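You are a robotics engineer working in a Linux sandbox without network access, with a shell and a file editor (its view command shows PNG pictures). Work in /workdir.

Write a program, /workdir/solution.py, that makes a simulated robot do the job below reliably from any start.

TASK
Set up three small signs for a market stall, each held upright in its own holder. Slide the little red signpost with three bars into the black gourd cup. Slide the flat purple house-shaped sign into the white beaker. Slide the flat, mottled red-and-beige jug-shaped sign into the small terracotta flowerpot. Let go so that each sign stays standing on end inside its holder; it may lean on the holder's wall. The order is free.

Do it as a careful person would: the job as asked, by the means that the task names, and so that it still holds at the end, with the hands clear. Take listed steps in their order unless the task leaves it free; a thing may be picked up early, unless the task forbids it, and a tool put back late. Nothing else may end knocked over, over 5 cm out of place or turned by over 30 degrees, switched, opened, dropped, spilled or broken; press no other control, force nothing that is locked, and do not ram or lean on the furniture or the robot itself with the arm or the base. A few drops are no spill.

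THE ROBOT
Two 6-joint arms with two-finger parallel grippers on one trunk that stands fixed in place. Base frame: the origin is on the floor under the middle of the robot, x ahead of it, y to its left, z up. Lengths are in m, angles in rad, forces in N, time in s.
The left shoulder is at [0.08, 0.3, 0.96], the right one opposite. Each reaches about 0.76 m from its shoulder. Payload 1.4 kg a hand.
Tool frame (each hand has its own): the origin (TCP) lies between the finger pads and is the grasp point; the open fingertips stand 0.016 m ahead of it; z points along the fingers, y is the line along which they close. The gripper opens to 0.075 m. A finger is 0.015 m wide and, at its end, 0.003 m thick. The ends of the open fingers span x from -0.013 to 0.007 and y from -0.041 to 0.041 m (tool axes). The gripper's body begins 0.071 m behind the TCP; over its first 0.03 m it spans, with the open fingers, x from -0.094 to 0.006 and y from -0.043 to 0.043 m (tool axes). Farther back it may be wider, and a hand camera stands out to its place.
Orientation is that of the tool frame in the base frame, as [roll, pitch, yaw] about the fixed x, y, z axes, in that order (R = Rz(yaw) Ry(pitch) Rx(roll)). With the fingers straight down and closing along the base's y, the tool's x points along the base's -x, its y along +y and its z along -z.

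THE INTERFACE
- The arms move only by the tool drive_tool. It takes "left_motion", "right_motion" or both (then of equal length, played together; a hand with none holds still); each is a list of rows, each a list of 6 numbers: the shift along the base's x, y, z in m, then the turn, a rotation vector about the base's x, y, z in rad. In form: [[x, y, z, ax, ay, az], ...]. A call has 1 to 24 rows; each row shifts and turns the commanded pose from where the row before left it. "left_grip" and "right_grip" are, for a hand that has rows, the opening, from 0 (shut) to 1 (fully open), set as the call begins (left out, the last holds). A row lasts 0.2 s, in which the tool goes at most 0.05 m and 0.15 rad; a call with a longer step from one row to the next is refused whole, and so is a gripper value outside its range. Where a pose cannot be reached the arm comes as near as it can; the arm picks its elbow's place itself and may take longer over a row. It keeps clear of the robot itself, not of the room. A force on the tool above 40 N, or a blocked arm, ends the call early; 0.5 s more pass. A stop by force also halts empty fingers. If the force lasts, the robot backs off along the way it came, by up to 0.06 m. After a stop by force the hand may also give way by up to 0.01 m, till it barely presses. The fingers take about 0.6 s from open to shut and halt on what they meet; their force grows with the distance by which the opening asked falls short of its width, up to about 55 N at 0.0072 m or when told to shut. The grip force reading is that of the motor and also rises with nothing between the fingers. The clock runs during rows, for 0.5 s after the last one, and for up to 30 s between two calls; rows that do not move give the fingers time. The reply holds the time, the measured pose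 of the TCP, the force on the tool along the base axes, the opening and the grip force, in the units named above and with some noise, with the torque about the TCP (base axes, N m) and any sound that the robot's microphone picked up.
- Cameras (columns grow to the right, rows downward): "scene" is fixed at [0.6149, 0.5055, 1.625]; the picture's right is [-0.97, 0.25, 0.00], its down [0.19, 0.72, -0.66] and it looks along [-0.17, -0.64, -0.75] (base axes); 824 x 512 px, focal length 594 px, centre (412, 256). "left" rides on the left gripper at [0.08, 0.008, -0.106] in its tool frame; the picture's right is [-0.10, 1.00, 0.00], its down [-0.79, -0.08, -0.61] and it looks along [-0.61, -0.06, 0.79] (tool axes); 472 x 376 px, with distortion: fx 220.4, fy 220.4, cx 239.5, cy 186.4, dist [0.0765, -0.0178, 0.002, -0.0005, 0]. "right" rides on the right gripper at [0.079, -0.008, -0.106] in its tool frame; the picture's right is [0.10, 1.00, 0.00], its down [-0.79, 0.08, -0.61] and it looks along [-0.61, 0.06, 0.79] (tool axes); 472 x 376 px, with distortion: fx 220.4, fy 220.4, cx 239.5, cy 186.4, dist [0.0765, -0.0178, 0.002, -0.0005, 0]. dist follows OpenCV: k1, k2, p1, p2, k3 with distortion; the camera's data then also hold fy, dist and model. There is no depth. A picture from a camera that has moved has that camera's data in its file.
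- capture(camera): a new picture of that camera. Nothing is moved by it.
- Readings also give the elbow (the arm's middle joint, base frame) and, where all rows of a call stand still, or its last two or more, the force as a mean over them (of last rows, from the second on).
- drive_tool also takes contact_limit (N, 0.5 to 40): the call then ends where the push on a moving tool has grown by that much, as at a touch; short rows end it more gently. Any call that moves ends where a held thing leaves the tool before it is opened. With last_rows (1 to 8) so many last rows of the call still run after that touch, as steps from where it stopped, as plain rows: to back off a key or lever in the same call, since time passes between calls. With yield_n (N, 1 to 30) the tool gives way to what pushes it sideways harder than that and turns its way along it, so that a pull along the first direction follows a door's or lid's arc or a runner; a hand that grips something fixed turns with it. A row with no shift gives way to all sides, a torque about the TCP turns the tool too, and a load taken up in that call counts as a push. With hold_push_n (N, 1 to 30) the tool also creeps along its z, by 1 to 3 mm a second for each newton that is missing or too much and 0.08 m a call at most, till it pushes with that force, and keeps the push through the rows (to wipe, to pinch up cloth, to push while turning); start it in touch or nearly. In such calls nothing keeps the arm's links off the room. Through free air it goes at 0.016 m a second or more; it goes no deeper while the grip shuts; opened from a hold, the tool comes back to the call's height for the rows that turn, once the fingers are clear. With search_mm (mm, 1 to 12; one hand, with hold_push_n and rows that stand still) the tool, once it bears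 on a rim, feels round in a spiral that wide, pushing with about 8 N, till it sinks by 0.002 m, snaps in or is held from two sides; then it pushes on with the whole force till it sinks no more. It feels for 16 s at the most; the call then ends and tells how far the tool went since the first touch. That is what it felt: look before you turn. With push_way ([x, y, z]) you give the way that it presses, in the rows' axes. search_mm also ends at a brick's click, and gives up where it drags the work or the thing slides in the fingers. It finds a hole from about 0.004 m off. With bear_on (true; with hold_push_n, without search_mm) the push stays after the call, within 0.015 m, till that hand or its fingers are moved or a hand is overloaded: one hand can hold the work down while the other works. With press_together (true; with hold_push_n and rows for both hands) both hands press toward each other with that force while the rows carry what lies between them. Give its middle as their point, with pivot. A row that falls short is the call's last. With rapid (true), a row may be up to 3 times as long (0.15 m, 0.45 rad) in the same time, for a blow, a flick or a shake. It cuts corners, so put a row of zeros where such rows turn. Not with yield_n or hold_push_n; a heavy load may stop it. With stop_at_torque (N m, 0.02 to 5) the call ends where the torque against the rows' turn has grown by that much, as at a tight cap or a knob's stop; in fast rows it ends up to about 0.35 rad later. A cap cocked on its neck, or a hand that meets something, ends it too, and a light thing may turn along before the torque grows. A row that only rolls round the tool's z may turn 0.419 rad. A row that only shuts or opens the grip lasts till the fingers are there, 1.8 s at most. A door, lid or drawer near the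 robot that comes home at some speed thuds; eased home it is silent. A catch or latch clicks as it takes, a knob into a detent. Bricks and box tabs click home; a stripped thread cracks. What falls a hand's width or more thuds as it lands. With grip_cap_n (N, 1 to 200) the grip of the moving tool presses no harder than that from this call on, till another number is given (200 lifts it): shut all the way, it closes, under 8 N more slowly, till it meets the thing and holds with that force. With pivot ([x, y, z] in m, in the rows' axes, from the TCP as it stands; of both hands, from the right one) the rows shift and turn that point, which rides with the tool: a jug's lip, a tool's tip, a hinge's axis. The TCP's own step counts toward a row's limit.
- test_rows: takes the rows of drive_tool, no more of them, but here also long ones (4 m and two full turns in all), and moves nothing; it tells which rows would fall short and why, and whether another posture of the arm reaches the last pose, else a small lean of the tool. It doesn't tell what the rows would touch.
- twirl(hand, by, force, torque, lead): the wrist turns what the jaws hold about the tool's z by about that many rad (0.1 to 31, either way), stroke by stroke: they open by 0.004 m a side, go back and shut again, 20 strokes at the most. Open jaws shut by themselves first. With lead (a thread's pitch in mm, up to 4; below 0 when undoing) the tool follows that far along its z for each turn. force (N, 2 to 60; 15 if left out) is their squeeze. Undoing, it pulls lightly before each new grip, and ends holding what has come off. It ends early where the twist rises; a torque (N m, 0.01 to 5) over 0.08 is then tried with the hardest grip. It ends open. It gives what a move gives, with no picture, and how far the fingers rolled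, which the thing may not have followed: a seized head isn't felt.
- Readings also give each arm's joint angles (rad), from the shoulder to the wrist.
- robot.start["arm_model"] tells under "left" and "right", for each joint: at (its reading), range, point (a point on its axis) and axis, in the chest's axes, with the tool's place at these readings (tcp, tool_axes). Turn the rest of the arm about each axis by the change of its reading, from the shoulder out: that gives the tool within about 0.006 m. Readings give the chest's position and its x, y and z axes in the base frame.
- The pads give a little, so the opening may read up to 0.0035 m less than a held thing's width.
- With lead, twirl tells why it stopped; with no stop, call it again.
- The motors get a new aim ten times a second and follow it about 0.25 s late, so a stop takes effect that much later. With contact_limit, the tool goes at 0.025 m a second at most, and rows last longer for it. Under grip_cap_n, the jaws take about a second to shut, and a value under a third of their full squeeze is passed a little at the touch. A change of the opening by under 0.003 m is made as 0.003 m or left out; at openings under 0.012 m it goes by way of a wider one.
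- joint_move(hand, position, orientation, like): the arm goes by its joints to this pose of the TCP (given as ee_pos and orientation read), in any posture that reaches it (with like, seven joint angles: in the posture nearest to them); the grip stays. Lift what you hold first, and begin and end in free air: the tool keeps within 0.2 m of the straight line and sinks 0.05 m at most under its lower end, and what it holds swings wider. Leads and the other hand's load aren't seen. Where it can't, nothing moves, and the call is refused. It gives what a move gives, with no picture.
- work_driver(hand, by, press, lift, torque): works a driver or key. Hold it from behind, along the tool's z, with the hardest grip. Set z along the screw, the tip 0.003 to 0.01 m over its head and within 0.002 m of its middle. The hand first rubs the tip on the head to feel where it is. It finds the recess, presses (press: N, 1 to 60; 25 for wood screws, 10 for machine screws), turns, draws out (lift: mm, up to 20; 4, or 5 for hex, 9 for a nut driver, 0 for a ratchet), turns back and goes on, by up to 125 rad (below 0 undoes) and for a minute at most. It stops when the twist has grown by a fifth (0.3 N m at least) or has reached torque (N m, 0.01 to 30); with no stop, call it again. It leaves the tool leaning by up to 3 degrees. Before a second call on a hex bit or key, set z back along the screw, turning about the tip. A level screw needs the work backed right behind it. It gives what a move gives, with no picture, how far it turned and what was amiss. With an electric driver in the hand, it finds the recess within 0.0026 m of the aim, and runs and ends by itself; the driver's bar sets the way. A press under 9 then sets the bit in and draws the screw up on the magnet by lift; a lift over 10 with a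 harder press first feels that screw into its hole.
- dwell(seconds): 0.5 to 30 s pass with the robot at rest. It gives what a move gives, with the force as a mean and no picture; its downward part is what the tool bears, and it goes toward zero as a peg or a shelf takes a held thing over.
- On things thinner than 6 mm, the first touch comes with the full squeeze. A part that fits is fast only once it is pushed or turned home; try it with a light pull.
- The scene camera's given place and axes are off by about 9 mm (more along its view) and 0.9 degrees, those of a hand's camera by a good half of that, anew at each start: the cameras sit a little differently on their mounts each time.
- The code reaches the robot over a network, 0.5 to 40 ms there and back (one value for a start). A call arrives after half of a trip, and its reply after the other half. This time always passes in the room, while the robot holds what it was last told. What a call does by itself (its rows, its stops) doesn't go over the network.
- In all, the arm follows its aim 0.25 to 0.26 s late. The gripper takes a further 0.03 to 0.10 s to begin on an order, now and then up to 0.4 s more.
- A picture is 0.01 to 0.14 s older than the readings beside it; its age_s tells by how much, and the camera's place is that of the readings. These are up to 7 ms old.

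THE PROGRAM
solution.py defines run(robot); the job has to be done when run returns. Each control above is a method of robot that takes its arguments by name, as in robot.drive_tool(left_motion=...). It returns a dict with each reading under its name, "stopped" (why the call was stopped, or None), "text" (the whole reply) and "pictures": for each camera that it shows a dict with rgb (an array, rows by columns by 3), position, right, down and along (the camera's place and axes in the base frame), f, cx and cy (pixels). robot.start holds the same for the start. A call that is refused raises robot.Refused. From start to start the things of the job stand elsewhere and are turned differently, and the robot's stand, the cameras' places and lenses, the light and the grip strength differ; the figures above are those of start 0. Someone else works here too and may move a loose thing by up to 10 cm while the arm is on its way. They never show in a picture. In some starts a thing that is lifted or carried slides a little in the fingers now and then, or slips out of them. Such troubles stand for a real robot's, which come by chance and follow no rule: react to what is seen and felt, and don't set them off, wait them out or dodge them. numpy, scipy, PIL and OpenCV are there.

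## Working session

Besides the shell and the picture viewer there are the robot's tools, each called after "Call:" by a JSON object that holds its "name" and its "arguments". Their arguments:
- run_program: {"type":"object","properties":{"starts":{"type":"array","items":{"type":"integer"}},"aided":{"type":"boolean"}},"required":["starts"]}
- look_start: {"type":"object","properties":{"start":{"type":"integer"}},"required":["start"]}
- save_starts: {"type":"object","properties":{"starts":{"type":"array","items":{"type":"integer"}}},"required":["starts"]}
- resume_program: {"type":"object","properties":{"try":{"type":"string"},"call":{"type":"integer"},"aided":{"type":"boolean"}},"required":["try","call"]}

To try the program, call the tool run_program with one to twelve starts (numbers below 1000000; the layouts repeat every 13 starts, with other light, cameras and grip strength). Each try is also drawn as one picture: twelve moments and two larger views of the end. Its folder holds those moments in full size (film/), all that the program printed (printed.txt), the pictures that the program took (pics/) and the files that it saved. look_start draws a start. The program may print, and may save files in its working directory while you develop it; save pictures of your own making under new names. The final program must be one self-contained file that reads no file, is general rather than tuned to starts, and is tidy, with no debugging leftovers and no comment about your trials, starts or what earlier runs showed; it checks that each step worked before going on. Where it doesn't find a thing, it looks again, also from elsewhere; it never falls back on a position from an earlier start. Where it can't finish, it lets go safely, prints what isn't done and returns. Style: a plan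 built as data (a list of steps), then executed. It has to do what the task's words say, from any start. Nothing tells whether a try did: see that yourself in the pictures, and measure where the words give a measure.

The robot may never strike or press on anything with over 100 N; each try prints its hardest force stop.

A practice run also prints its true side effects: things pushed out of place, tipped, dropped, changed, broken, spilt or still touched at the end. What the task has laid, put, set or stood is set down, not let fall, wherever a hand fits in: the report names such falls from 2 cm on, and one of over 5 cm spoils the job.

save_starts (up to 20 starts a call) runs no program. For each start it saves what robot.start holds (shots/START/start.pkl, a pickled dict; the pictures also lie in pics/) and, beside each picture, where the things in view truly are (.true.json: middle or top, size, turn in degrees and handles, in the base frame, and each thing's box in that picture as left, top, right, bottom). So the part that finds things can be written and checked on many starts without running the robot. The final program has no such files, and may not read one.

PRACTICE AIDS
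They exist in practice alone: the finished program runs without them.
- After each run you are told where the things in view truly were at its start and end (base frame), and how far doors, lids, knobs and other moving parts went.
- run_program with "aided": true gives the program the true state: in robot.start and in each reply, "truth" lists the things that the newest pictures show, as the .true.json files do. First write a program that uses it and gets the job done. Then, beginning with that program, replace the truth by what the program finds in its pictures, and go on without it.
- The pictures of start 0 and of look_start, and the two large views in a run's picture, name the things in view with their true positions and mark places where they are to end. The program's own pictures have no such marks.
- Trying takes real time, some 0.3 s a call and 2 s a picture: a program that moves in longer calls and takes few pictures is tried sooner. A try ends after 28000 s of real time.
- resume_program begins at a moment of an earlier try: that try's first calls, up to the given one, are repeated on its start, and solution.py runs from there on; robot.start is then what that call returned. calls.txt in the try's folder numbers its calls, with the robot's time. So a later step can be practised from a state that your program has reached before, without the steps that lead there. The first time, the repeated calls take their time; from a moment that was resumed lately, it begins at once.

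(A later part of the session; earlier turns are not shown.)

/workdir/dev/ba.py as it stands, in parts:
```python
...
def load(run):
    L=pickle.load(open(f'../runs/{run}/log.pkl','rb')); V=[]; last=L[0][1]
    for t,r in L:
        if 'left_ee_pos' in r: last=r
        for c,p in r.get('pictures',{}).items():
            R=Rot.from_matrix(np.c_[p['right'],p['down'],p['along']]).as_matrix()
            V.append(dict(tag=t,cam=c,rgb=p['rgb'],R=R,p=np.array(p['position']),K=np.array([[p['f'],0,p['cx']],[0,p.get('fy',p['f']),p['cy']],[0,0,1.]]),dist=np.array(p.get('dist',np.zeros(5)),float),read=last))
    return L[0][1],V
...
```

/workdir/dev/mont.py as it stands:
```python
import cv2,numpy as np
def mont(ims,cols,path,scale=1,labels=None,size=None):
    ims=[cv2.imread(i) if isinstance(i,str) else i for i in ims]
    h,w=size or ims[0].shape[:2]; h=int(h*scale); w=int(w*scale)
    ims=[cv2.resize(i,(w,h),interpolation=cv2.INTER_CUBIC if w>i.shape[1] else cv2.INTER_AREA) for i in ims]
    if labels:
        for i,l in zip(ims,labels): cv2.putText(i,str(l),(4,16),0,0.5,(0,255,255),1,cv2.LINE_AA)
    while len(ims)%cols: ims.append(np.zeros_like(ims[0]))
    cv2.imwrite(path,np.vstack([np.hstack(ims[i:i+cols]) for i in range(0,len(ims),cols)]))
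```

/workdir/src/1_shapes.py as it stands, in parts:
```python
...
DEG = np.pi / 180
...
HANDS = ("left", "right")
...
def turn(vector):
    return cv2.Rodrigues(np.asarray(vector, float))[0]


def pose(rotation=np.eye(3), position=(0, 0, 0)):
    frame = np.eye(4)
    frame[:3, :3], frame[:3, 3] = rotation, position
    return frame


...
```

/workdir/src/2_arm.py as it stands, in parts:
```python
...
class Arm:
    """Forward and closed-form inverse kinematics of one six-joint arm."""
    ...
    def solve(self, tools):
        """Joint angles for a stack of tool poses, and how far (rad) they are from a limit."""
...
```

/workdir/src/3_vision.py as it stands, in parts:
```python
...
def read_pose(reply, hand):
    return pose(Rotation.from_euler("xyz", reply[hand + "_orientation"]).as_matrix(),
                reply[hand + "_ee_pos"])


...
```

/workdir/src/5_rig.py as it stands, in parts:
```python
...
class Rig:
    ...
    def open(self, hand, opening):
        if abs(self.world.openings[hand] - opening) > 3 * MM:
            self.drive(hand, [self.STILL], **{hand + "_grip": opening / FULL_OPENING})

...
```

Call:
{"name": "run_program", "arguments": {"starts": [0,3,9,2], "aided": true}}

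```text
start 0: the program ran to its end; ended at 562 s after 378 calls; force stops 0; side effects: none; picture: runs/007_start0/film.png
truly, at the start (base frame, m): signpost magnet middle [0.54, -0.05, 0.863], turned 0.0 degrees; mate gourd top [0.635, -0.032, 0.864], turned 12.0 degrees; house magnet middle [0.54, -0.177, 0.863], turned 0.0 degrees; jug magnet middle [0.54, 0.082, 0.863], turned 0.0 degrees; small pot top [0.643, 0.146, 0.865], turned -99.0 degrees; wine-stained beaker middle [0.592, -0.29, 0.9], turned -12.0 degrees; seedling pot middle [0.643, 0.146, 0.9], turned -99.0 degrees; walnut middle [0.753, -0.29, 0.879], turned 174.0 degrees; mate gourd middle [0.635, -0.032, 0.904], turned 12.0 degrees; walnut middle [0.751, -0.24, 0.879], turned -65.0 degrees; walnut middle [0.752, -0.19, 0.879], turned 122.0 degrees; wine cork middle [0.754, 0.189, 0.885], turned 68.0 degrees; walnut dish middle [0.778, -0.24, 0.869], turned -90.0 degrees; wine cork middle [0.754, 0.14, 0.885], turned -10.0 degrees; cork tray middle [0.778, 0.19, 0.87], turned -90.0 degrees; walnut middle [0.803, -0.291, 0.879], turned -47.0 degrees
truly, at the end (base frame, m): signpost magnet middle [0.635, -0.032, 0.909], turned -30.0 degrees; mate gourd top [0.635, -0.032, 0.864], turned 12.0 degrees; house magnet middle [0.593, -0.289, 0.906], turned 0.0 degrees; stained cup top [0.592, -0.29, 0.864], turned -12.0 degrees; jug magnet middle [0.644, 0.146, 0.924], turned 164.0 degrees; small pot top [0.644, 0.146, 0.865], turned -100.0 degrees; wine-stained beaker middle [0.592, -0.29, 0.9], turned -12.0 degrees; seedling pot middle [0.644, 0.146, 0.9], turned -100.0 degrees
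Planning again: the right hand is blocked.
Planning again: the right hand is blocked.
Planning again: no free path for the left arm.
Planning again: the right hand is blocked.
Planning again: the right hand is blocked.
Planning again: the right hand is blocked.
Planning again: no free path for the right arm.
Planning again: the left hand is blocked.

start 3: the program ran to its end; ended at 730 s after 491 calls; force stops 0; side effects: none; picture: runs/007_start3/film.png
truly, at the start (base frame, m): signpost magnet middle [0.49, 0.0, 0.863], turned 0.0 degrees; house magnet middle [0.49, -0.127, 0.863], turned 0.0 degrees; stained cup top [0.59, -0.105, 0.864], turned -22.0 degrees; jug magnet middle [0.49, 0.132, 0.863], turned 0.0 degrees; small pot top [0.516, 0.255, 0.865], turned 162.0 degrees; seedling pot middle [0.516, 0.255, 0.9], turned 162.0 degrees; wine-stained beaker middle [0.59, -0.105, 0.9], turned -22.0 degrees; walnut middle [0.703, -0.24, 0.879], turned 174.0 degrees; walnut middle [0.701, -0.19, 0.879], turned -65.0 degrees; walnut middle [0.702, -0.14, 0.879], turned 122.0 degrees; mate gourd middle [0.615, 0.135, 0.904], turned 83.0 degrees; walnut dish middle [0.728, -0.19, 0.869], turned -90.0 degrees; hard rusk middle [0.701, -0.48, 0.876], turned -90.0 degrees; walnut middle [0.753, -0.241, 0.879], turned -47.0 degrees; walnut middle [0.754, -0.189, 0.879], turned 25.0 degrees; hard rusk middle [0.701, -0.541, 0.876], turned -90.0 degrees
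truly, at the end (base frame, m): signpost magnet middle [0.615, 0.14, 0.909], turned 178.0 degrees; mate gourd top [0.615, 0.135, 0.864], turned 83.0 degrees; house magnet middle [0.589, -0.105, 0.906], turned 16.0 degrees; stained cup top [0.59, -0.105, 0.864], turned -22.0 degrees; jug magnet middle [0.517, 0.257, 0.926], turned 150.0 degrees; small pot top [0.517, 0.255, 0.865], turned 162.0 degrees; seedling pot middle [0.517, 0.255, 0.9], turned 162.0 degrees; mate gourd middle [0.615, 0.135, 0.904], turned 83.0 degrees; wine-stained beaker middle [0.59, -0.105, 0.9], turned -22.0 degrees; wine cork middle [0.703, 0.291, 0.885], turned 79.0 degrees; wine cork middle [0.704, 0.239, 0.885], turned 68.0 degrees
truly, parts that move: citrus press ram slides from 0 (shut) to 75 (open) mm: -0 at the start, -0 to -0 on the way, -0 at the end
Planning again: the right hand is blocked.
Planning again: the right hand is blocked.
Planning again: the left hand is blocked.
Planning again: the left hand is blocked.
Planning again: the left hand is blocked.
Planning again: the left hand is blocked.
Planning again: the left hand is blocked.
Planning again: the left hand is blocked.
Planning again: cannot see the purple house sign.
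Planning again: the right hand is blocked.

start 9: the program ran to its end; ended at 344 s after 245 calls; force stops 0; side effects: none; picture: runs/007_start9/film.png
truly, at the start (base frame, m): signpost magnet middle [0.39, 0.0, 0.863], turned 0.0 degrees; mate gourd top [0.492, -0.011, 0.864], turned 33.0 degrees; house magnet middle [0.39, -0.127, 0.863], turned 0.0 degrees; stained cup top [0.455, -0.264, 0.864], turned 143.0 degrees; jug magnet middle [0.39, 0.132, 0.863], turned 0.0 degrees; small pot top [0.5, 0.121, 0.865], turned 152.0 degrees; wine-stained beaker middle [0.455, -0.264, 0.9], turned 143.0 degrees; wine cork middle [0.603, 0.291, 0.885], turned 79.0 degrees; seedling pot middle [0.5, 0.121, 0.9], turned 152.0 degrees; wine cork middle [0.604, 0.239, 0.885], turned 68.0 degrees; wine cork middle [0.604, 0.19, 0.885], turned -10.0 degrees; cork tray middle [0.628, 0.24, 0.87], turned -90.0 degrees; wine cork middle [0.652, 0.289, 0.885], turned -55.0 degrees; wine cork middle [0.652, 0.241, 0.885], turned -177.0 degrees; cap tin middle [0.628, 0.44, 0.868], turned -90.0 degrees; wine cork middle [0.653, 0.19, 0.885], turned 47.0 degrees
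truly, at the end (base frame, m): signpost magnet middle [0.494, -0.012, 0.909], turned -45.0 degrees; mate gourd top [0.492, -0.011, 0.864], turned 33.0 degrees; house magnet middle [0.455, -0.264, 0.906], turned 1.0 degrees; stained cup top [0.455, -0.264, 0.864], turned 143.0 degrees; jug magnet middle [0.499, 0.12, 0.926], turned 0.0 degrees; small pot top [0.5, 0.121, 0.865], turned 152.0 degrees; wine-stained beaker middle [0.455, -0.264, 0.9], turned 143.0 degrees; seedling pot middle [0.5, 0.121, 0.9], turned 152.0 degrees; wine cork middle [0.603, 0.291, 0.885], turned 79.0 degrees; walnut middle [0.603, -0.24, 0.879], turned 174.0 degrees; wine cork middle [0.604, 0.239, 0.885], turned 68.0 degrees; walnut middle [0.601, -0.19, 0.879], turned -65.0 degrees; crown cap middle [0.605, 0.44, 0.867], turned 162.0 degrees; wine cork middle [0.604, 0.19, 0.885], turned -10.0 degrees; hard rusk middle [0.601, -0.48, 0.876], turned -90.0 degrees; cork tray middle [0.628, 0.24, 0.87], turned -90.0 degrees
Planning again: the left hand is blocked.

start 2: the program ran to its end; ended at 354 s after 260 calls; force stops 0; side effects: none; picture: runs/007_start2/film.png
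truly, at the start (base frame, m): signpost magnet middle [0.44, -0.1, 0.863], turned 0.0 degrees; mate gourd top [0.562, -0.062, 0.864], turned 85.0 degrees; house magnet middle [0.44, -0.227, 0.863], turned 0.0 degrees; stained cup top [0.546, -0.226, 0.864], turned -114.0 degrees; jug magnet middle [0.44, 0.032, 0.863], turned 0.0 degrees; small pot top [0.559, 0.097, 0.865], turned 83.0 degrees; wine-stained beaker middle [0.546, -0.226, 0.9], turned -114.0 degrees; walnut middle [0.651, -0.29, 0.879], turned -65.0 degrees; walnut middle [0.653, -0.34, 0.879], turned 174.0 degrees; seedling pot middle [0.559, 0.097, 0.9], turned 83.0 degrees; walnut middle [0.652, -0.24, 0.879], turned 122.0 degrees; walnut dish middle [0.678, -0.29, 0.869], turned -90.0 degrees; mate gourd middle [0.562, -0.062, 0.904], turned 85.0 degrees; wine cork middle [0.654, 0.139, 0.885], turned 68.0 degrees; walnut middle [0.704, -0.289, 0.879], turned 25.0 degrees; walnut middle [0.703, -0.341, 0.879], turned -47.0 degrees
truly, at the end (base frame, m): signpost magnet middle [0.564, -0.062, 0.909], turned -28.0 degrees; mate gourd top [0.562, -0.062, 0.864], turned 85.0 degrees; house magnet middle [0.547, -0.225, 0.906], turned 1.0 degrees; stained cup top [0.546, -0.226, 0.864], turned -114.0 degrees; jug magnet middle [0.556, 0.097, 0.92], turned -7.0 degrees; small pot top [0.558, 0.097, 0.865], turned 83.0 degrees; wine-stained beaker middle [0.546, -0.226, 0.9], turned -114.0 degrees; seedling pot middle [0.558, 0.097, 0.9], turned 83.0 degrees; walnut middle [0.653, -0.34, 0.879], turned 174.0 degrees; walnut middle [0.651, -0.29, 0.879], turned -65.0 degrees; walnut middle [0.652, -0.24, 0.879], turned 122.0 degrees; mate gourd middle [0.562, -0.062, 0.904], turned 85.0 degrees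; crown cap middle [0.655, 0.34, 0.867], turned 162.0 degrees; open sauce bottle middle [0.658, 0.5, 0.985], turned -13.0 degrees; crown cap middle [0.654, 0.388, 0.867], turned -125.0 degrees; walnut dish middle [0.678, -0.29, 0.869], turned -90.0 degrees
Planning again: no free path for the right arm.
Planning again: the right hand is blocked.
```

```bash
cd /workdir; for d in runs/007*; do echo == $d; grep -E "PLAN|=====|TROUBLE|STOP|END|Error|File" $d/log.txt | cut -c1-170; done
```

```text
== runs/007_start0
[ 13  28.4] PLAN pick house right [ 0.  43.  14.1] tilt8 cam-1 ; pass house left [-4.5  5.2  0. ] a60 at[55.6 -2.7 99. ] ; pass house right [-6.9 75.8  0. ] a-40 at[52.2 
[ 13  28.4] ===== pick house right [ 0.  43.  14.1] tilt8 cam-1
[ 19  40.0] TROUBLE the right hand is blocked
[ 23  46.0] PLAN pick house right [ 0.  29.  14.1] tilt8 cam-1 ; pass house left [-0.  4.  0.] a90 at[56.1 -2.9 96.8] ; pass house right [-6.9 75.8  0. ] a-40 at[55.   5.
[ 23  46.0] ===== pick house right [ 0.  29.  14.1] tilt8 cam-1
[ 39  66.5] ===== pass house left [-0.  4.  0.] a90 at[56.1 -2.9 96.8]
[ 57  96.8] ===== pass house right [-6.9 75.8  0. ] a-40 at[55.   5.  97.9]
[ 65 123.5] TROUBLE the right hand is blocked
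[ 69 131.5] PLAN pass house right [ 6.9 75.8  0. ] a-140 at[ 56.1   9.2 102.8] ; insert house right yaw180 ; pick jug left [ 0. 28. 14.] tilt-32 cam+1 ; pass jug right [0
[ 69 131.5] ===== pass house right [ 6.9 75.8  0. ] a-140 at[ 56.1   9.2 102.8]
[ 69 131.5] TROUBLE no free path for the left arm
[ 72 140.3] PLAN pass house right [-7.6 74.8  0. ] a-32 at[55.   5.  97.9] ; insert house right yaw0 ; pick jug left [ 0. 28. 14.] tilt-32 cam+1 ; pass jug right [0. 3. 0
[ 72 140.3] ===== pass house right [-7.6 74.8  0. ] a-32 at[55.   5.  97.9]
[ 83 159.5] TROUBLE the right hand is blocked
[ 88 168.8] PLAN lay house left
[ 88 168.8] ===== lay house left
[ 97 190.3] PLAN pick house left [ 0.  29.  14.1] tilt8 cam-1 ; pass house right [ 5.8 76.9  0. ] a-130 at[53.5  6.  96.6] ; insert house right yaw180 ; pick jug left [ 0
[ 97 190.3] ===== pick house left [ 0.  29.  14.1] tilt8 cam-1
[112 210.5] ===== pass house right [ 5.8 76.9  0. ] a-130 at[53.5  6.  96.6]
[132 239.3] ===== insert house right yaw180
[146 262.4] TROUBLE the right hand is blocked
[151 271.9] PLAN insert house right yaw180 ; pick jug left [ 0. 28. 14.] tilt-32 cam+1 ; pass jug right [0. 3. 0.] a90 at[54.2  3.6 99.8] ; pass jug left [-8.1 68.9  0. ]
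[151 271.9] ===== insert house right yaw180
[172 294.6] TROUBLE the right hand is blocked
[177 305.1] PLAN insert house right yaw180 ; pick jug left [ 0. 28. 14.] tilt-32 cam+1 ; pass jug right [0. 3. 0.] a90 at[54.2  3.6 99.8] ; pass jug left [-8.1 68.9  0. ]
[177 305.1] ===== insert house right yaw180
[203 330.2] ===== pick jug left [ 0. 28. 14.] tilt-32 cam+1
[222 352.4] ===== pass jug right [0. 3. 0.] a90 at[54.2  3.6 99.8]
[238 373.2] ===== pass jug left [-8.1 68.9  0. ] a-26 at[ 54.9  -1.1 100.7]
[239 378.4] TROUBLE no free path for the right arm
[241 381.5] PLAN pass jug left [ 7.6 69.8  0. ] a-148 at[ 53.    5.9 101.1] ; insert jug left yaw165 ; pick post right [ 0.  34.8 13.3] tilt40 cam-1 ; pass post left [ 2.
[241 381.5] ===== pass jug left [ 7.6 69.8  0. ] a-148 at[ 53.    5.9 101.1]
[260 413.4] ===== insert jug left yaw165
[296 455.3] ===== pick post right [ 0.  34.8 13.3] tilt40 cam-1
[317 479.6] ===== pass post left [ 2.9 85.9  0. ] a-26 at[ 54.3  -3.8 103.7]
[334 504.3] ===== insert post left yaw330
[342 520.1] TROUBLE the left hand is blocked
[345 525.4] PLAN insert post left yaw330
[345 525.4] ===== insert post left yaw330
[378 561.5] END 1385 s real
== runs/007_start2
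[  7  16.4] TROUBLE the black gourd cup has moved
[ 13  28.4] PLAN pick jug right [ 0.  19.3 14.4] tilt24 cam-1 ; pass jug left [-8.1 68.9  0. ] a-26 at[44.7  8.9 96.5] ; insert jug left yaw0 ; pick post right [ 0. 36. 1
[ 13  28.4] ===== pick jug right [ 0.  19.3 14.4] tilt24 cam-1
[ 29  49.8] ===== pass jug left [-8.1 68.9  0. ] a-26 at[44.7  8.9 96.5]
[ 45  71.2] ===== insert jug left yaw0
[ 83 113.5] ===== pick post right [ 0. 36. 14.] tilt32 cam-1
[101 134.8] ===== pass post left [ 2.9 85.9  0. ] a-26 at[44.7  8.9 96.5]
[119 161.5] ===== insert post left yaw330
[153 201.9] ===== pick house right [ 0.  45.7 13.2] tilt-24 cam-1
[171 224.8] ===== pass house left [-4.5  5.2  0. ] a60 at[45.8 -2.9 96.8]
[188 253.2] ===== pass house right [-6.9 75.8  0. ] a-40 at[ 44.9  -8.8 102.9]
[188 253.2] TROUBLE no free path for the right arm
[192 262.8] PLAN pass house right [-5.8 76.9  0. ] a-50 at[ 40.5   3.8 102.4] ; insert house right yaw0
[192 262.8] ===== pass house right [-5.8 76.9  0. ] a-50 at[ 40.5   3.8 102.4]
[207 285.9] ===== insert house right yaw0
[224 312.7] TROUBLE the right hand is blocked
[228 321.3] PLAN insert house right yaw0
[228 321.3] ===== insert house right yaw0
[260 354.2] END 844 s real
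== runs/007_start3
[ 13  27.3] PLAN pick post right [ 0. 36. 14.] tilt32 cam-1 ; pass post left [ 3.4 86.8  0. ] a-32 at[51.8  3.1 96.1] ; insert post left yaw0 ; pick jug left [ 0.  22.  1
[ 13  27.3] ===== pick post right [ 0. 36. 14.] tilt32 cam-1
[ 20  41.7] TROUBLE the right hand is blocked
[ 25  49.6] PLAN pick post right [ 0.  34.8 13.3] tilt40 cam-1 ; pass post left [ 3.4 86.8  0. ] a-32 at[ 50.1  -3.8 103.7] ; insert post left yaw0 ; pick jug left [ 0.  
[ 25  49.6] ===== pick post right [ 0.  34.8 13.3] tilt40 cam-1
[ 33  65.4] TROUBLE the right hand is blocked
[ 38  73.0] PLAN pick post right [ 0.  37.3 14.4] tilt24 cam-1 ; pass post left [ 3.4 86.8  0. ] a-32 at[51.8  3.1 96.1] ; insert post left yaw0 ; pick jug left [ 0.  22.
[ 38  73.0] ===== pick post right [ 0.  37.3 14.4] tilt24 cam-1
[ 54  96.6] ===== pass post left [ 3.4 86.8  0. ] a-32 at[51.8  3.1 96.1]
[ 61 109.7] TROUBLE the left hand is blocked
[ 65 115.9] PLAN pass post left [ 2.9 85.9  0. ] a-26 at[51.8  3.1 96.1] ; insert post left yaw15 ; pick house right [ 0.  41.7 14.4] tilt16 cam-1 ; pass house left [-4.5
[ 65 115.9] ===== pass post left [ 2.9 85.9  0. ] a-26 at[51.8  3.1 96.1]
[ 83 144.9] ===== insert post left yaw15
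[102 169.8] TROUBLE the left hand is blocked
[106 176.9] PLAN insert post left yaw0 ; pick house right [ 0.  41.7 14.4] tilt16 cam-1 ; pass house left [-4.5  5.2  0. ] a60 at[ 51.3   8.3 100.3] ; pass house right [-
[106 176.9] ===== insert post left yaw0
[125 203.2] TROUBLE the left hand is blocked
[129 210.9] PLAN insert post left yaw0 ; pick house right [ 0.  41.7 14.4] tilt16 cam-1 ; pass house left [-4.5  5.2  0. ] a60 at[ 51.3   8.3 100.3] ; pass house right [-
[129 210.9] ===== insert post left yaw0
[147 234.9] TROUBLE the left hand is blocked
[151 242.5] PLAN lay post left
[151 242.5] ===== lay post left
[160 267.0] PLAN pick post right [ 0.  43.3 14.4] tilt-16 cam+1 ; pass post left [ 4.1 87.8  0. ] a-40 at[ 51.1 -12.6  96.8] ; insert post left yaw345 ; pick house right 
[160 267.0] ===== pick post right [ 0.  43.3 14.4] tilt-16 cam+1
[176 290.1] ===== pass post left [ 4.1 87.8  0. ] a-40 at[ 51.1 -12.6  96.8]
[195 320.7] TROUBLE the left hand is blocked
[201 331.2] PLAN pass post left [-3.4 86.8 -0. ] a-148 at[45.6 -4.9 95.4] ; insert post left yaw180 ; pick jug left [ 0.  22.  14.1] tilt8 cam-1 ; pass jug right [0. 3. 0
[201 331.2] ===== pass post left [-3.4 86.8 -0. ] a-148 at[45.6 -4.9 95.4]
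[222 368.6] ===== insert post left yaw180
[254 406.0] ===== pick jug left [ 0.  22.  14.1] tilt8 cam-1
[271 429.9] ===== pass jug right [0. 3. 0.] a90 at[50.  -6.5 95.1]
[292 458.9] ===== pass jug left [ 5.8 71.9  0. ] a-130 at[ 50.9   7.8 104.4]
[314 501.1] ===== insert jug left yaw150
[347 544.0] ===== pick house right [ 0.  41.7 14.4] tilt16 cam-1
[368 566.0] ===== pass house left [-4.5  5.2  0. ] a60 at[ 51.3   8.3 100.3]
[383 587.9] TROUBLE the left hand is blocked
[388 594.8] PLAN pass house left [9.5 5.2 0. ] a60 at[51.9 -2.9 96.8] ; pass house right [-6.9 75.8  0. ] a-40 at[ 51.   -8.8 102.9] ; insert house right yaw0
[388 594.8] ===== pass house left [9.5 5.2 0. ] a60 at[51.9 -2.9 96.8]
[406 617.3] TROUBLE cannot see the purple house sign
[409 623.2] PLAN pass house right [-6.9 75.8  0. ] a-40 at[ 51.   -8.8 102.9] ; insert house right yaw0
[409 623.2] ===== pass house right [-6.9 75.8  0. ] a-40 at[ 51.   -8.8 102.9]
[427 650.3] ===== insert house right yaw0
[455 686.3] TROUBLE the right hand is blocked
[459 694.6] PLAN insert house right yaw15
[459 694.6] ===== insert house right yaw15
[491 729.9] END 1789 s real
== runs/007_start9
[ 13  29.7] PLAN pick jug right [ 0.  16.8 13.3] tilt40 cam-1 ; pass jug left [-7.6 69.8  0. ] a-32 at[ 42.  -10.7 100. ] ; insert jug left yaw0 ; pick post right [ 0.  3
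[ 13  29.7] ===== pick jug right [ 0.  16.8 13.3] tilt40 cam-1
[ 28  53.9] ===== pass jug left [-7.6 69.8  0. ] a-32 at[ 42.  -10.7 100. ]
[ 43  76.7] ===== insert jug left yaw0
[ 75 112.5] ===== pick post right [ 0.  34.8 13.3] tilt40 cam-1
[ 93 133.7] ===== pass post left [ 3.4 86.8  0. ] a-32 at[ 42.  -10.7 100. ]
[108 158.9] ===== insert post left yaw315
[144 197.0] ===== pick house left [ 0.  47.7 14.4] tilt-24 cam+1
[153 211.0] TROUBLE the left hand is blocked
[157 218.4] PLAN pick house right [ 0.  43.  14.1] tilt8 cam-1 ; pass house left [-4.5  5.2  0. ] a60 at[43.4 -2.9 96.8] ; pass house right [-5.8 76.9  0. ] a-50 at[ 38.1
[157 218.4] ===== pick house right [ 0.  43.  14.1] tilt8 cam-1
[171 236.8] ===== pass house left [-4.5  5.2  0. ] a60 at[43.4 -2.9 96.8]
[191 268.6] ===== pass house right [-5.8 76.9  0. ] a-50 at[ 38.1   3.8 102.4]
[208 296.8] ===== insert house right yaw0
[245 344.2] END 776 s real
```

```bash
cd /workdir; for d in runs/007*; do echo == $d; grep -B4 "is blocked" $d/log.txt | grep -vE "rel est|look|^--" | cut -c1-120; done
```

```text
== runs/007_start0
[ 14  28.4] path right 1 to [ 50.8 -18.6  92.3]
[ 18  39.1] glide r [-1.9 -0.8 -1. ] [ 0.3 -0.1 -0.6] F [-9.0, -2.3, -1.5]
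[ 19  40.0] glide r [-0.3  0.2  6.5] [ 0.4 -0.6 -0.4] F [3.2, 0.9, 0.8]
[ 19  40.0] TROUBLE the right hand is blocked
[ 61 115.1] path right 1 to [53.7 -1.9 97.9]
[ 65 123.5] glide r [-0.4 -0.4  5.6] [ 0.  -0.7 -0.1] F [6.3, 2.2, -4.1]
[ 65 123.5] TROUBLE the right hand is blocked
[ 80 156.4] glide r [-0.9  0.9  1.2] [ 0.  -0.1  0.4] F [-3.4, -1.6, 1.0]
[ 82 158.5] glide r [-1.7 -0.4 -0.5] [ 0.2 -0.3 -0.1] F [-1.3, -0.6, -2.6]
[ 83 159.5] glide r [-2.9 -0.9 -3.4] [-0.4  0.1  0.4] F [3.2, 0.5, -1.3]
[ 83 159.5] TROUBLE the right hand is blocked
[143 260.6] glide r [ 0.6 -0.1  1.2] [ 0.1 -0.3  0.1] F [2.4, 0.4, -0.6]
[146 262.4] glide r [-1.5  0.1 -7.8] [-0.1  1.3  0. ] F [-4.6, 0.6, -2.5]
[146 262.4] TROUBLE the right hand is blocked
[169 292.9] glide r [-0.6  0.2 -1.8] [-0.   0.8 -0.2] F [-0.9, 0.2, 1.4]
[172 294.6] glide r [1.5 0.4 4.9] [-0.1 -0.6  0.3] F [-5.1, 0.0, -1.4]
[172 294.6] TROUBLE the right hand is blocked
[338 514.6] path right 1 to [ 54.5 -10.2 103.6]
[342 520.1] glide l [1.1 0.1 6.7] [-0.5 -0.7 -0. ] F [7.9, -4.5, 2.8]
[342 520.1] TROUBLE the left hand is blocked
== runs/007_start2
[223 311.8] glide r [ 0.3  1.9 -1.5] [-0.2  0.5  0.1] F [0.6, 0.1, 2.5]
[224 312.7] glide r [1.3 0.5 5. ] [ 0.1 -0.4 -0.1] F [-3.6, -0.1, -0.5]
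[224 312.7] TROUBLE the right hand is blocked
== runs/007_start3
[ 15  33.7] path right 1 to [46.5 -2.6 92.2]
[ 19  40.8] glide r [0.4 0.4 2.5] [ 0.2 -0.2 -0.1] F [-6.1, -4.6, -1.4]
[ 20  41.7] glide r [-3.6 -2.7 -4. ] [-0.6  0.8  0.3] F [10.2, 3.9, 2.0]
[ 20  41.7] TROUBLE the right hand is blocked
[ 31  63.5] glide r [ 4.4 -1.7  0.2] [-0.  -0.3 -0. ] F [-5.3, -2.9, -0.6]
[ 32  64.5] glide r [-2.9 -2.9  0.6] [-0.2  0.2  0.1] F [-4.8, -1.7, -1.0]
[ 33  65.4] glide r [ 0.7 -0.8  5.5] [ 0.2 -0.5  0. ] F [4.8, 3.2, -0.8]
[ 33  65.4] TROUBLE the right hand is blocked
[ 60 108.8] glide l [-1.6  0.2  4.3] [-0.1 -0.6 -0.1] F [5.0, 0.1, -0.3]
[ 61 109.7] glide l [ 0.2  0.4 -4.9] [ 0.1  0.5 -0.1] F [3.5, -0.9, 0.9]
[ 61 109.7] TROUBLE the left hand is blocked
[101 168.9] glide l [0.4 0.  2.3] [-0.1 -0.5 -0.1] F [0.7, 0.1, 1.6]
[102 169.8] glide l [ 0.7 -0.6  5.3] [-0.4 -0.2  0.1] F [4.4, -1.8, -1.2]
[102 169.8] TROUBLE the left hand is blocked
[124 202.3] glide l [-1.3  0.3  3.9] [ 0.2 -0.4 -0.3] F [0.6, 1.0, 2.5]
[125 203.2] glide l [-0.4  0.4  6.3] [ 0.1 -0.5 -0.2] F [4.1, -1.5, 0.5]
[125 203.2] TROUBLE the left hand is blocked
[144 231.9] glide l [-0.8  0.5  1.7] [-0.1 -0.3  0.2] F [8.7, -3.1, 1.1]
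[145 233.1] glide l [-0.8  0.7 -7.9] [0.3 0.8 0.1] F [0.2, -0.4, 2.3]
[146 234.0] glide l [-0.6  0.1  3.5] [-0.2 -0.3 -0. ] F [0.0, 1.0, 0.8]
[147 234.9] glide l [ 0.8 -0.4  6.9] [-0.3 -0.4  0. ] F [5.1, -2.1, 0.1]
[147 234.9] TROUBLE the left hand is blocked
[193 318.9] glide l [-0.7 -1.2  1.9] [-0.2 -0.  -0.2] F [-2.4, 2.6, 0.1]
[194 319.8] glide l [-1.3 -0.9  0.4] [-0.   0.  -0.1] F [-0.2, -2.1, -2.3]
[195 320.7] glide l [-1.   2.1 -3.9] [0.3 0.4 0. ] F [0.1, 0.9, -1.9]
[195 320.7] TROUBLE the left hand is blocked
[381 586.5] glide l [-1.4  0.5  0.8] [-0.  -0.2  0.1] F [7.9, -1.1, 1.5]
[383 587.9] glide l [2.4 1.  4.2] [-0.1 -0.8  0.2] F [5.3, -0.9, 1.2]
[383 587.9] TROUBLE the left hand is blocked
[454 685.4] glide r [ 0.4 -1.6 -4.1] [-0.1  0.2 -0.2] F [-2.9, -2.0, 0.9]
[455 686.3] glide r [ 0.7 -0.3  5.5] [ 0.2 -0.5 -0. ] F [0.4, 0.1, 2.1]
[455 686.3] TROUBLE the right hand is blocked
== runs/007_start9
[151 209.2] glide l [ 2.3 -1.  -1.6] [-0.2 -0.1 -0.1] F [-4.3, 6.4, -1.3]
[152 210.1] glide l [-2.9  2.1  1.1] [0.3 0.2 0.1] F [6.7, -7.3, 1.4]
[153 211.0] glide l [1.  0.1 6.7] [-0.6 -0.3  0. ] F [-2.3, 4.0, -1.4]
[153 211.0] TROUBLE the left hand is blocked
```

```bash
cd /workdir/dev; cat lib.py; cat > j1.py <<'E'
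from lib import *
import glob
def calls(run):
    rec=pickle.load(open(f'/workdir/runs/{run}/rec.pkl','rb')); st=rec[0][1]
    arms={h:Arm(st,h) for h in HANDS}; cmd={h:read_pose(st,h) for h in HANDS}; q={h:arms[h].solve(cmd[h])[0][0] for h in HANDS}; out=[]
    for n,(k,kw,o) in enumerate(rec[1:],1):
        if k!='drive_tool': continue
        h='left' if 'left_motion' in kw else 'right'; rows=np.array(kw[h+'_motion']); c0=arms[h].solve(cmd[h])[0][0]; cs=[]
        for r in rows:
            cmd[h]=pose(turn(r[3:])@cmd[h][:3,:3],cmd[h][:3,3]+r[:3]); cs.append(arms[h].solve(cmd[h])[0][0])
        q1=arms[h].solve(read_pose(o,h))[0][0]
        out.append(dict(n=n,h=h,rows=rows,c0=c0,cs=np.array(cs),q0=q[h],q1=q1,arm=arms[h],o=o,kw=kw,cmd=cmd[h]))
        q={g:arms[g].solve(read_pose(o,g))[0][0] for g in HANDS}
    return out
if __name__=='__main__':
    np.set_printoptions(precision=2,suppress=True,linewidth=220)
    for c in calls(sys.argv[1]):
        if c['h']==sys.argv[2] and int(sys.argv[3])<=c['n']<int(sys.argv[4]): print(c['n'],len(c['rows']),'dc',(c['cs'][-1]-c['c0'])/DEG,'dq',(c['q1']-c['q0'])/DEG,'e',(c['cs'][-1]-c['q1'])/DEG)
E
python3 j1.py 007_start3 left 55 200
```

```text
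import glob,pickle,json,time,sys
for f in sorted(glob.glob('/workdir/src/[0-9]_*.py')): exec(compile(open(f).read(),f,'exec'))
np.set_printoptions(suppress=True,linewidth=200,precision=3)
from mont import mont
LAY=json.load(open('/workdir/dev/layouts.json')); KEY={SIGNPOST:'post',HOUSE:'house',JUG:'jug',GOURD:'gourd',BEAKER:'beaker',POT:'pot'}
def draw(W,name,view,rgb,z=2,things=None,hands=False):
    im=cv2.resize(np.ascontiguousarray(rgb[...,::-1]),None,fx=z,fy=z,interpolation=cv2.INTER_CUBIC); back=inverse(W.camera(name))
    L=[(t,back@W.place(t),W.blockers(name,t)) for t in (things or W.anchors) if t in W.anchors]
    if name in HANDS: L.append((OPEN_FINGERS,back@W.tool(name),[]))
    for t,f,b in L:
        sh,_=visible_outline(view,t,f,b)
        for p in view.project(apply(f,sh.points)): cv2.circle(im,tuple((((p+.5)*z-.5)*16).astype(int).tolist()),10,(0,255,0),-1,cv2.LINE_AA,4)
    if hands:
        for h in HANDS:
            for p in view.project(apply(back,cloud(W.arm_body(h)))): cv2.circle(im,tuple(((p+.5)*z).clip(-9,9999).astype(int).tolist()),1,(255,255,0),-1)
    return im
56 1 dc [0. 0. 0. 0. 0. 0.] dq [-0.09 -0.   -0.    0.02 -0.04 -0.08] e [ 0.43 -0.42 -0.38  0.66  0.37  0.37]
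57 14 dc [ 25.1   34.96   3.65 -63.49 -16.74  68.09] dq [ 25.29  34.07   3.43 -62.92 -16.13  68.14] e [ 0.24  0.48 -0.16  0.09 -0.24  0.32]
60 2 dc [-0.03 -2.71  3.52 -3.17  0.86  1.91] dq [-0.03 -0.96  3.18 -2.84  0.41  1.69] e [ 0.24 -1.27  0.19 -0.24  0.2   0.54]
61 2 dc [-0.01 -0.75  0.31 -0.11 -0.07 -0.08] dq [ 0.08 -1.28  0.16  0.04  0.04  0.  ] e [ 0.16 -0.74  0.34 -0.38  0.08  0.46]
62 1 dc [0. 0. 0. 0. 0. 0.] dq [ 0.01 -0.06  0.17 -0.12  0.01  0.01] e [ 0.14 -0.68  0.17 -0.27  0.07  0.45]
64 14 dc [-24.5  -31.35  -8.58  68.02  16.54 -69.17] dq [-24.27 -31.86  -7.81  67.32  16.14 -68.57] e [-0.09 -0.17 -0.6   0.43  0.47 -0.16]
67 1 dc [0. 0. 0. 0. 0. 0.] dq [-0.05 -0.01 -0.02  0.03  0.01  0.01] e [-0.08 -0.09 -0.52  0.39  0.21 -0.26]
68 15 dc [ 26.35  30.28  14.31 -75.12 -10.98  69.71] dq [ 26.26  29.66  12.96 -73.76 -10.39  69.16] e [ 0.02  0.53  0.83 -0.97 -0.37  0.29]
71 2 dc [-0.43 -1.58  1.6  -1.96  0.93  0.55] dq [-0.16 -0.15  1.77 -2.32  0.53  0.55] e [-0.26 -0.9   0.66 -0.61  0.02  0.29]
72 3 dc [ 1.74  5.56 -3.61 -1.71  1.12  0.71] dq [ 1.27  4.23 -2.65 -1.81  0.82  0.72] e [ 0.21  0.43 -0.31 -0.51  0.32  0.29]
73 2 dc [-0.04  0.02 -0.56  0.5   0.17 -0.  ] dq [ 0.01  0.01 -0.44  0.12  0.35  0.04] e [ 0.16  0.44 -0.43 -0.12  0.14  0.25]
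75 3 dc [ 1.27  4.43 -3.39 -1.75  1.31  1.13] dq [ 1.05  4.38 -3.39 -1.32  1.12  0.85] e [ 0.38  0.49 -0.43 -0.55  0.33  0.54]
77 2 dc [ 0.27  0.04 -0.21  0.91  0.44 -1.58] dq [ 0.38  0.13 -0.3   0.05  0.61 -0.72] e [ 0.27  0.39 -0.33  0.3   0.16 -0.33]
78 2 dc [-0.1  -0.1   0.1   0.43 -0.51 -0.25] dq [-0.02 -0.02 -0.    0.08 -0.16 -0.18] e [ 0.2   0.31 -0.24  0.65 -0.18 -0.4 ]
79 2 dc [-0.08 -0.08  0.1   0.35  0.   -0.08] dq [ 0.05 -0.04  0.03  0.47  0.12 -0.2 ] e [ 0.07  0.27 -0.17  0.53 -0.3  -0.28]
80 6 dc [0. 0. 0. 0. 0. 0.] dq [-0.07  0.    0.    0.   -0.43 -0.06] e [ 0.14  0.27 -0.17  0.53  0.13 -0.22]
86 20 dc [  7.57   9.44 -36.39  28.47  55.83 -27.06] dq [  7.63  11.   -37.18  29.5   56.06 -26.95] e [ 0.09 -1.34  0.68 -0.52  0.01 -0.27]
91 2 dc [-0.63 -0.7   1.   -1.37 -0.3  -0.52] dq [-0.21 -0.57  0.88 -1.17  0.12 -0.39] e [-0.3  -1.37  0.63 -0.59 -0.28 -0.3 ]
92 2 dc [-0.26 -0.33  3.64 -3.49 -0.41 -0.11] dq [-0.26 -0.95  4.5  -4.12 -0.43 -0.34] e [-0.3  -0.75 -0.23  0.04 -0.26 -0.07]
93 2 dc [ 0.01  1.27 -0.84  0.62  0.03  0.6 ] dq [-0.2   0.07 -0.11  0.2  -0.32  0.34] e [-0.08  0.46 -0.95  0.47  0.09  0.19]
94 2 dc [ 0.5   0.57 -0.77  0.44  0.47 -0.61] dq [ 0.25  0.29 -0.95  0.44  0.19 -0.08] e [ 0.17  0.73 -0.77  0.46  0.37 -0.33]
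95 2 dc [-0.03  0.27  0.62 -0.    0.15 -0.03] dq [ 0.08  0.49 -0.1   0.09  0.2  -0.23] e [ 0.06  0.51 -0.05  0.37  0.31 -0.14]
98 3 dc [-0.09  0.3   5.6  -5.99 -0.14  0.02] dq [-0.19  0.01  5.66 -5.8  -0.12 -0.04] e [ 0.16  0.79 -0.1   0.18  0.29 -0.09]
101 3 dc [ 0.28  0.03  6.74 -8.14  0.58 -1.1 ] dq [ 0.27  0.31  6.35 -7.34  0.54 -0.67] e [ 0.17  0.51  0.29 -0.62  0.34 -0.52]
102 2 dc [-0.02 -1.3   0.25 -0.56 -0.03 -0.17] dq [ 0.01 -0.09  1.14 -1.49  0.07 -0.57] e [ 0.15 -0.7  -0.6   0.31  0.24 -0.13]
103 6 dc [0. 0. 0. 0. 0. 0.] dq [ 0.01 -0.02  0.03 -0.01  0.    0.  ] e [ 0.14 -0.68 -0.63  0.32  0.24 -0.13]
104 6 dc [ -0.31   1.03 -16.31  18.03  -0.98   1.53] dq [ -0.25  -0.19 -16.8   18.24  -0.64   1.21] e [ 0.08  0.54 -0.15  0.11 -0.1   0.19]
108 5 dc [ -3.84  -6.9   11.61 -11.57 -16.01 -11.27] dq [ -3.4   -5.77  11.6  -11.06 -15.55 -10.84] e [-0.4  -0.63 -0.07 -0.43 -0.59 -0.26]
112 2 dc [-0.21  2.01 -2.47  1.86 -0.56  0.77] dq [-0.27  0.65 -2.04  1.02 -0.84  0.31] e [-0.29  0.77 -0.54  0.4  -0.27  0.22]
113 2 dc [ 0.06  0.07  0.61  0.33  0.5  -0.04] dq [-0.01  0.    0.48 -0.04  0.06  0.07] e [-0.22  0.84 -0.41  0.78  0.17  0.11]
114 2 dc [ 0.09  0.13  3.12 -3.28  0.23 -0.55] dq [-0.01  0.3   2.79 -2.28  0.2  -0.18] e [-0.12  0.67 -0.08 -0.22  0.2  -0.26]
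115 2 dc [ 0.37 -1.3  -0.03 -0.5   0.02  0.08] dq [ 0.19 -0.05  0.12 -0.63  0.03 -0.12] e [ 0.06 -0.58 -0.24 -0.09  0.19 -0.06]
116 2 dc [-0.09 -0.11 -0.57  0.5  -0.    0.52] dq [-0.09 -0.04 -0.    0.05  0.05  0.18] e [ 0.06 -0.66 -0.81  0.36  0.15  0.28]
119 2 dc [ 0.05  1.42 -0.75  0.77  0.    0.17] dq [-0.    0.16 -1.02  1.15 -0.09  0.02] e [ 0.11  0.6  -0.54 -0.01  0.23  0.42]
120 3 dc [ 0.07  0.46  5.59 -5.91  0.1   0.15] dq [ 0.06  0.19  5.03 -5.33  0.06  0.03] e [ 0.13  0.87  0.02 -0.59  0.28  0.55]
121 2 dc [ 0.02  0.29  0.15 -0.41  0.04  0.13] dq [-0.02  0.19  0.15 -0.35 -0.01 -0.01] e [ 0.17  0.97  0.02 -0.65  0.34  0.68]
124 3 dc [ 0.21  0.75  5.39 -6.8   0.28 -0.05] dq [ 0.2   1.4   5.01 -6.63  0.42  0.4 ] e [ 0.18  0.32  0.4  -0.82  0.19  0.23]
125 2 dc [ 0.02 -1.32  0.41 -0.17 -0.51 -0.59] dq [ 0.03 -0.02  0.5  -0.37 -0.07 -0.11] e [ 0.16 -0.98  0.32 -0.62 -0.25 -0.25]
126 6 dc [0. 0. 0. 0. 0. 0.] dq [ 0.01  0.01 -0.01  0.01  0.01  0.01] e [ 0.15 -0.98  0.33 -0.62 -0.26 -0.26]
127 6 dc [ -0.22  -1.94 -13.62  15.19  -0.36  -0.35] dq [ -0.15  -2.13 -11.91  13.57  -0.22  -0.33] e [ 0.08 -0.79 -1.38  1.   -0.4  -0.28]
134 2 dc [ 0.23  1.29  3.23 -2.96  0.09  0.01] dq [ 0.04  0.03  1.85 -1.8  -0.24 -0.09] e [ 0.25  0.66  0.09 -0.17 -0.01 -0.12]
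135 2 dc [ 0.11  0.18  0.64 -0.62  0.5   0.6 ] dq [ 0.13  0.3   0.61 -0.57  0.21  0.07] e [ 0.23  0.54  0.12 -0.21  0.28  0.41]
138 3 dc [-0.    0.92  4.07 -4.37  0.04  0.16] dq [ 0.16  0.6   4.56 -4.28  0.34  0.51] e [ 0.06  0.85 -0.37 -0.3  -0.02  0.06]
139 2 dc [-0.48  0.21 -0.6  -0.08 -0.5  -0.59] dq [-0.19  0.3   0.03 -0.75 -0.17 -0.47] e [-0.23  0.76 -1.01  0.37 -0.35 -0.07]
140 2 dc [ 0.02 -0.09 -0.55  0.67 -0.12  0.6 ] dq [-0.12 -0.02 -0.34  0.6  -0.18  0.49] e [-0.09  0.7  -1.21  0.45 -0.29  0.04]
141 2 dc [ 0.48 -0.06 -0.21  0.08  0.05 -0.6 ] dq [ 0.24  0.06 -0.55  0.15 -0.19 -0.3 ] e [ 0.14  0.58 -0.87  0.38 -0.05 -0.26]
144 2 dc [-0.02 -1.8   2.21 -2.53  0.68 -0.41] dq [-0.05 -0.43  1.57 -1.79  0.27 -0.48] e [ 0.18 -0.79 -0.23 -0.36  0.36 -0.19]
145 3 dc [ 0.06  1.96  4.61 -5.51  0.24  0.09] dq [ 0.08  0.2   4.14 -5.48  0.16  0.01] e [ 0.15  0.97  0.25 -0.39  0.44 -0.11]
146 2 dc [-0.02  0.55  0.35  0.01  0.07  0.09] dq [-0.03  1.01  0.23  0.01  0.1   0.04] e [ 0.16  0.51  0.36 -0.39  0.41 -0.06]
147 2 dc [ 0.01 -1.32  0.15 -0.01 -0.03  0.05] dq [ 0.03 -0.12  0.93 -0.75  0.04 -0.08] e [ 0.14 -0.68 -0.42  0.35  0.34  0.07]
148 6 dc [0. 0. 0. 0. 0. 0.] dq [ 0.01  0.02  0.02 -0.04  0.02 -0.04] e [ 0.14 -0.7  -0.44  0.39  0.32  0.11]
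149 6 dc [ -0.17  -1.74 -13.8   15.55  -0.25   0.25] dq [ -0.12  -1.77 -13.23  15.31  -0.06   0.14] e [ 0.09 -0.67 -1.01  0.63  0.13  0.22]
152 24 dc [ 34.15  24.34 -14.03 -20.9   15.9   56.62] dq [ 34.08  23.36 -15.43 -19.3   16.05  56.24] e [ 0.17  0.38  0.3  -0.8   0.04  0.63]
153 6 dc [  3.24   5.6    5.8  -11.81   1.47   5.39] dq [  3.34   5.17   5.94 -12.27   1.22   5.64] e [ 0.07  0.81  0.16 -0.34  0.29  0.38]
154 5 dc [-0.18  5.11  2.3  -7.6  -0.29 -0.04] dq [ 0.02  5.21  1.55 -7.47  0.09  0.13] e [-0.12  0.72  0.92 -0.48 -0.09  0.21]
155 1 dc [0. 0. 0. 0. 0. 0.] dq [-0.05  0.02 -0.03  0.01 -0.07  0.11] e [-0.07  0.7   0.95 -0.49 -0.02  0.11]
156 5 dc [ 3.19 -9.79 15.18 -5.4   3.07  1.06] dq [ 2.83 -8.18 16.19 -6.25  2.56  0.46] e [ 0.29 -0.92 -0.07  0.36  0.49  0.7 ]
157 1 dc [0. 0. 0. 0. 0. 0.] dq [ 0.03 -0.09 -0.03  0.36  0.28  0.55] e [ 0.26 -0.83 -0.04  0.01  0.22  0.15]
158 24 dc [-63.4  -59.42  10.35  90.01 -45.35 -82.01] dq [-62.97 -60.15  10.3   89.27 -45.06 -81.48] e [-0.17 -0.1   0.01  0.75 -0.06 -0.38]
159 5 dc [-10.52  -9.85   1.63  14.96  -7.44 -13.64] dq [-10.56  -9.77   1.29  15.4   -7.34 -13.83] e [-0.12 -0.18  0.35  0.32 -0.17 -0.19]
179 1 dc [0. 0. 0. 0. 0. 0.] dq [-0.   -0.05  0.06  0.21 -0.07 -0.1 ] e [-0.03 -0.05  0.16  0.   -0.06 -0.07]
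180 24 dc [  70.96   44.47    5.5  -105.93   65.47   44.59] dq [  71.09   43.92    5.24 -105.32   65.4    44.07] e [-0.15  0.49  0.43 -0.6   0.01  0.45]
181 2 dc [ 0.    2.29  2.87 -5.12 -0.    0.  ] dq [-0.16  2.31  2.64 -4.74 -0.01 -0.08] e [ 0.01  0.47  0.66 -0.98  0.02  0.54]
184 2 dc [0.64 0.71 0.23 0.84 0.73 0.35] dq [ 0.23  0.34  1.   -0.54  0.14  0.46] e [ 0.41  0.84 -0.11  0.4   0.61  0.43]
185 3 dc [-2.51  3.13 -4.87  1.67 -2.25 -1.04] dq [-1.96  3.1  -3.87  1.1  -1.61 -0.25] e [-0.14  0.87 -1.1   0.97 -0.04 -0.36]
186 2 dc [-0.05  0.01 -1.06  0.61 -0.13 -0.25] dq [ 0.02  0.03 -1.51  1.57  0.01 -0.06] e [-0.21  0.85 -0.65  0.01 -0.18 -0.55]
188 2 dc [-1.31  1.04 -2.74 -0.07 -1.64 -0.3 ] dq [-1.1   0.97 -2.38 -0.48 -1.58 -0.67] e [-0.42  0.92 -1.02  0.43 -0.24 -0.18]
189 2 dc [-0.22  0.01  0.1   0.5  -0.06  0.59] dq [-0.28  0.06 -0.41  0.85 -0.12  0.45] e [-0.36  0.86 -0.51  0.08 -0.18 -0.04]
190 2 dc [ 0.06 -0.06  0.5  -0.51  0.06 -0.61] dq [-0.   -0.01  0.06 -0.09 -0.11 -0.15] e [-0.3   0.82 -0.07 -0.33 -0.01 -0.49]
191 2 dc [ 0.06 -0.04  0.43 -0.37  0.44  0.05] dq [ 0.01 -0.04  0.5   0.02  0.25  0.04] e [-0.25  0.81 -0.14 -0.72  0.18 -0.49]
193 2 dc [-0.42  0.27 -1.46  0.68  0.05  0.8 ] dq [-0.31  0.32 -0.74 -0.03  0.2   0.12] e [-0.36  0.76 -0.86 -0.01  0.03  0.19]
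194 2 dc [ 0.06 -1.28 -0.19  0.21 -0.42  0.15] dq [-0.08 -0.09 -0.11  0.04 -0.24  0.05] e [-0.22 -0.43 -0.93  0.16 -0.15  0.29]
195 2 dc [ 0.44 -0.07 -0.06  0.15  0.08  0.08] dq [ 0.22  0.09 -0.78  0.13  0.12 -0.09] e [-0.   -0.59 -0.21  0.18 -0.19  0.45]
196 1 dc [0. 0. 0. 0. 0. 0.] dq [ 0.01 -0.03  0.07 -0.1  -0.1  -0.05] e [-0.01 -0.56 -0.28  0.28 -0.09  0.5 ]
198 5 dc [ 4.6  -6.25 10.54 -4.79  5.14  0.6 ] dq [ 4.37 -6.19 10.31 -4.05  4.69  0.5 ] e [ 0.22 -0.6  -0.06 -0.5   0.38  0.47]
199 24 dc [-68.91 -43.48  -9.13 105.53 -63.11 -42.1 ] dq [-68.19 -43.34  -9.84 104.52 -62.51 -41.3 ] e [-0.5  -0.74  0.64  0.52 -0.22 -0.33]
```

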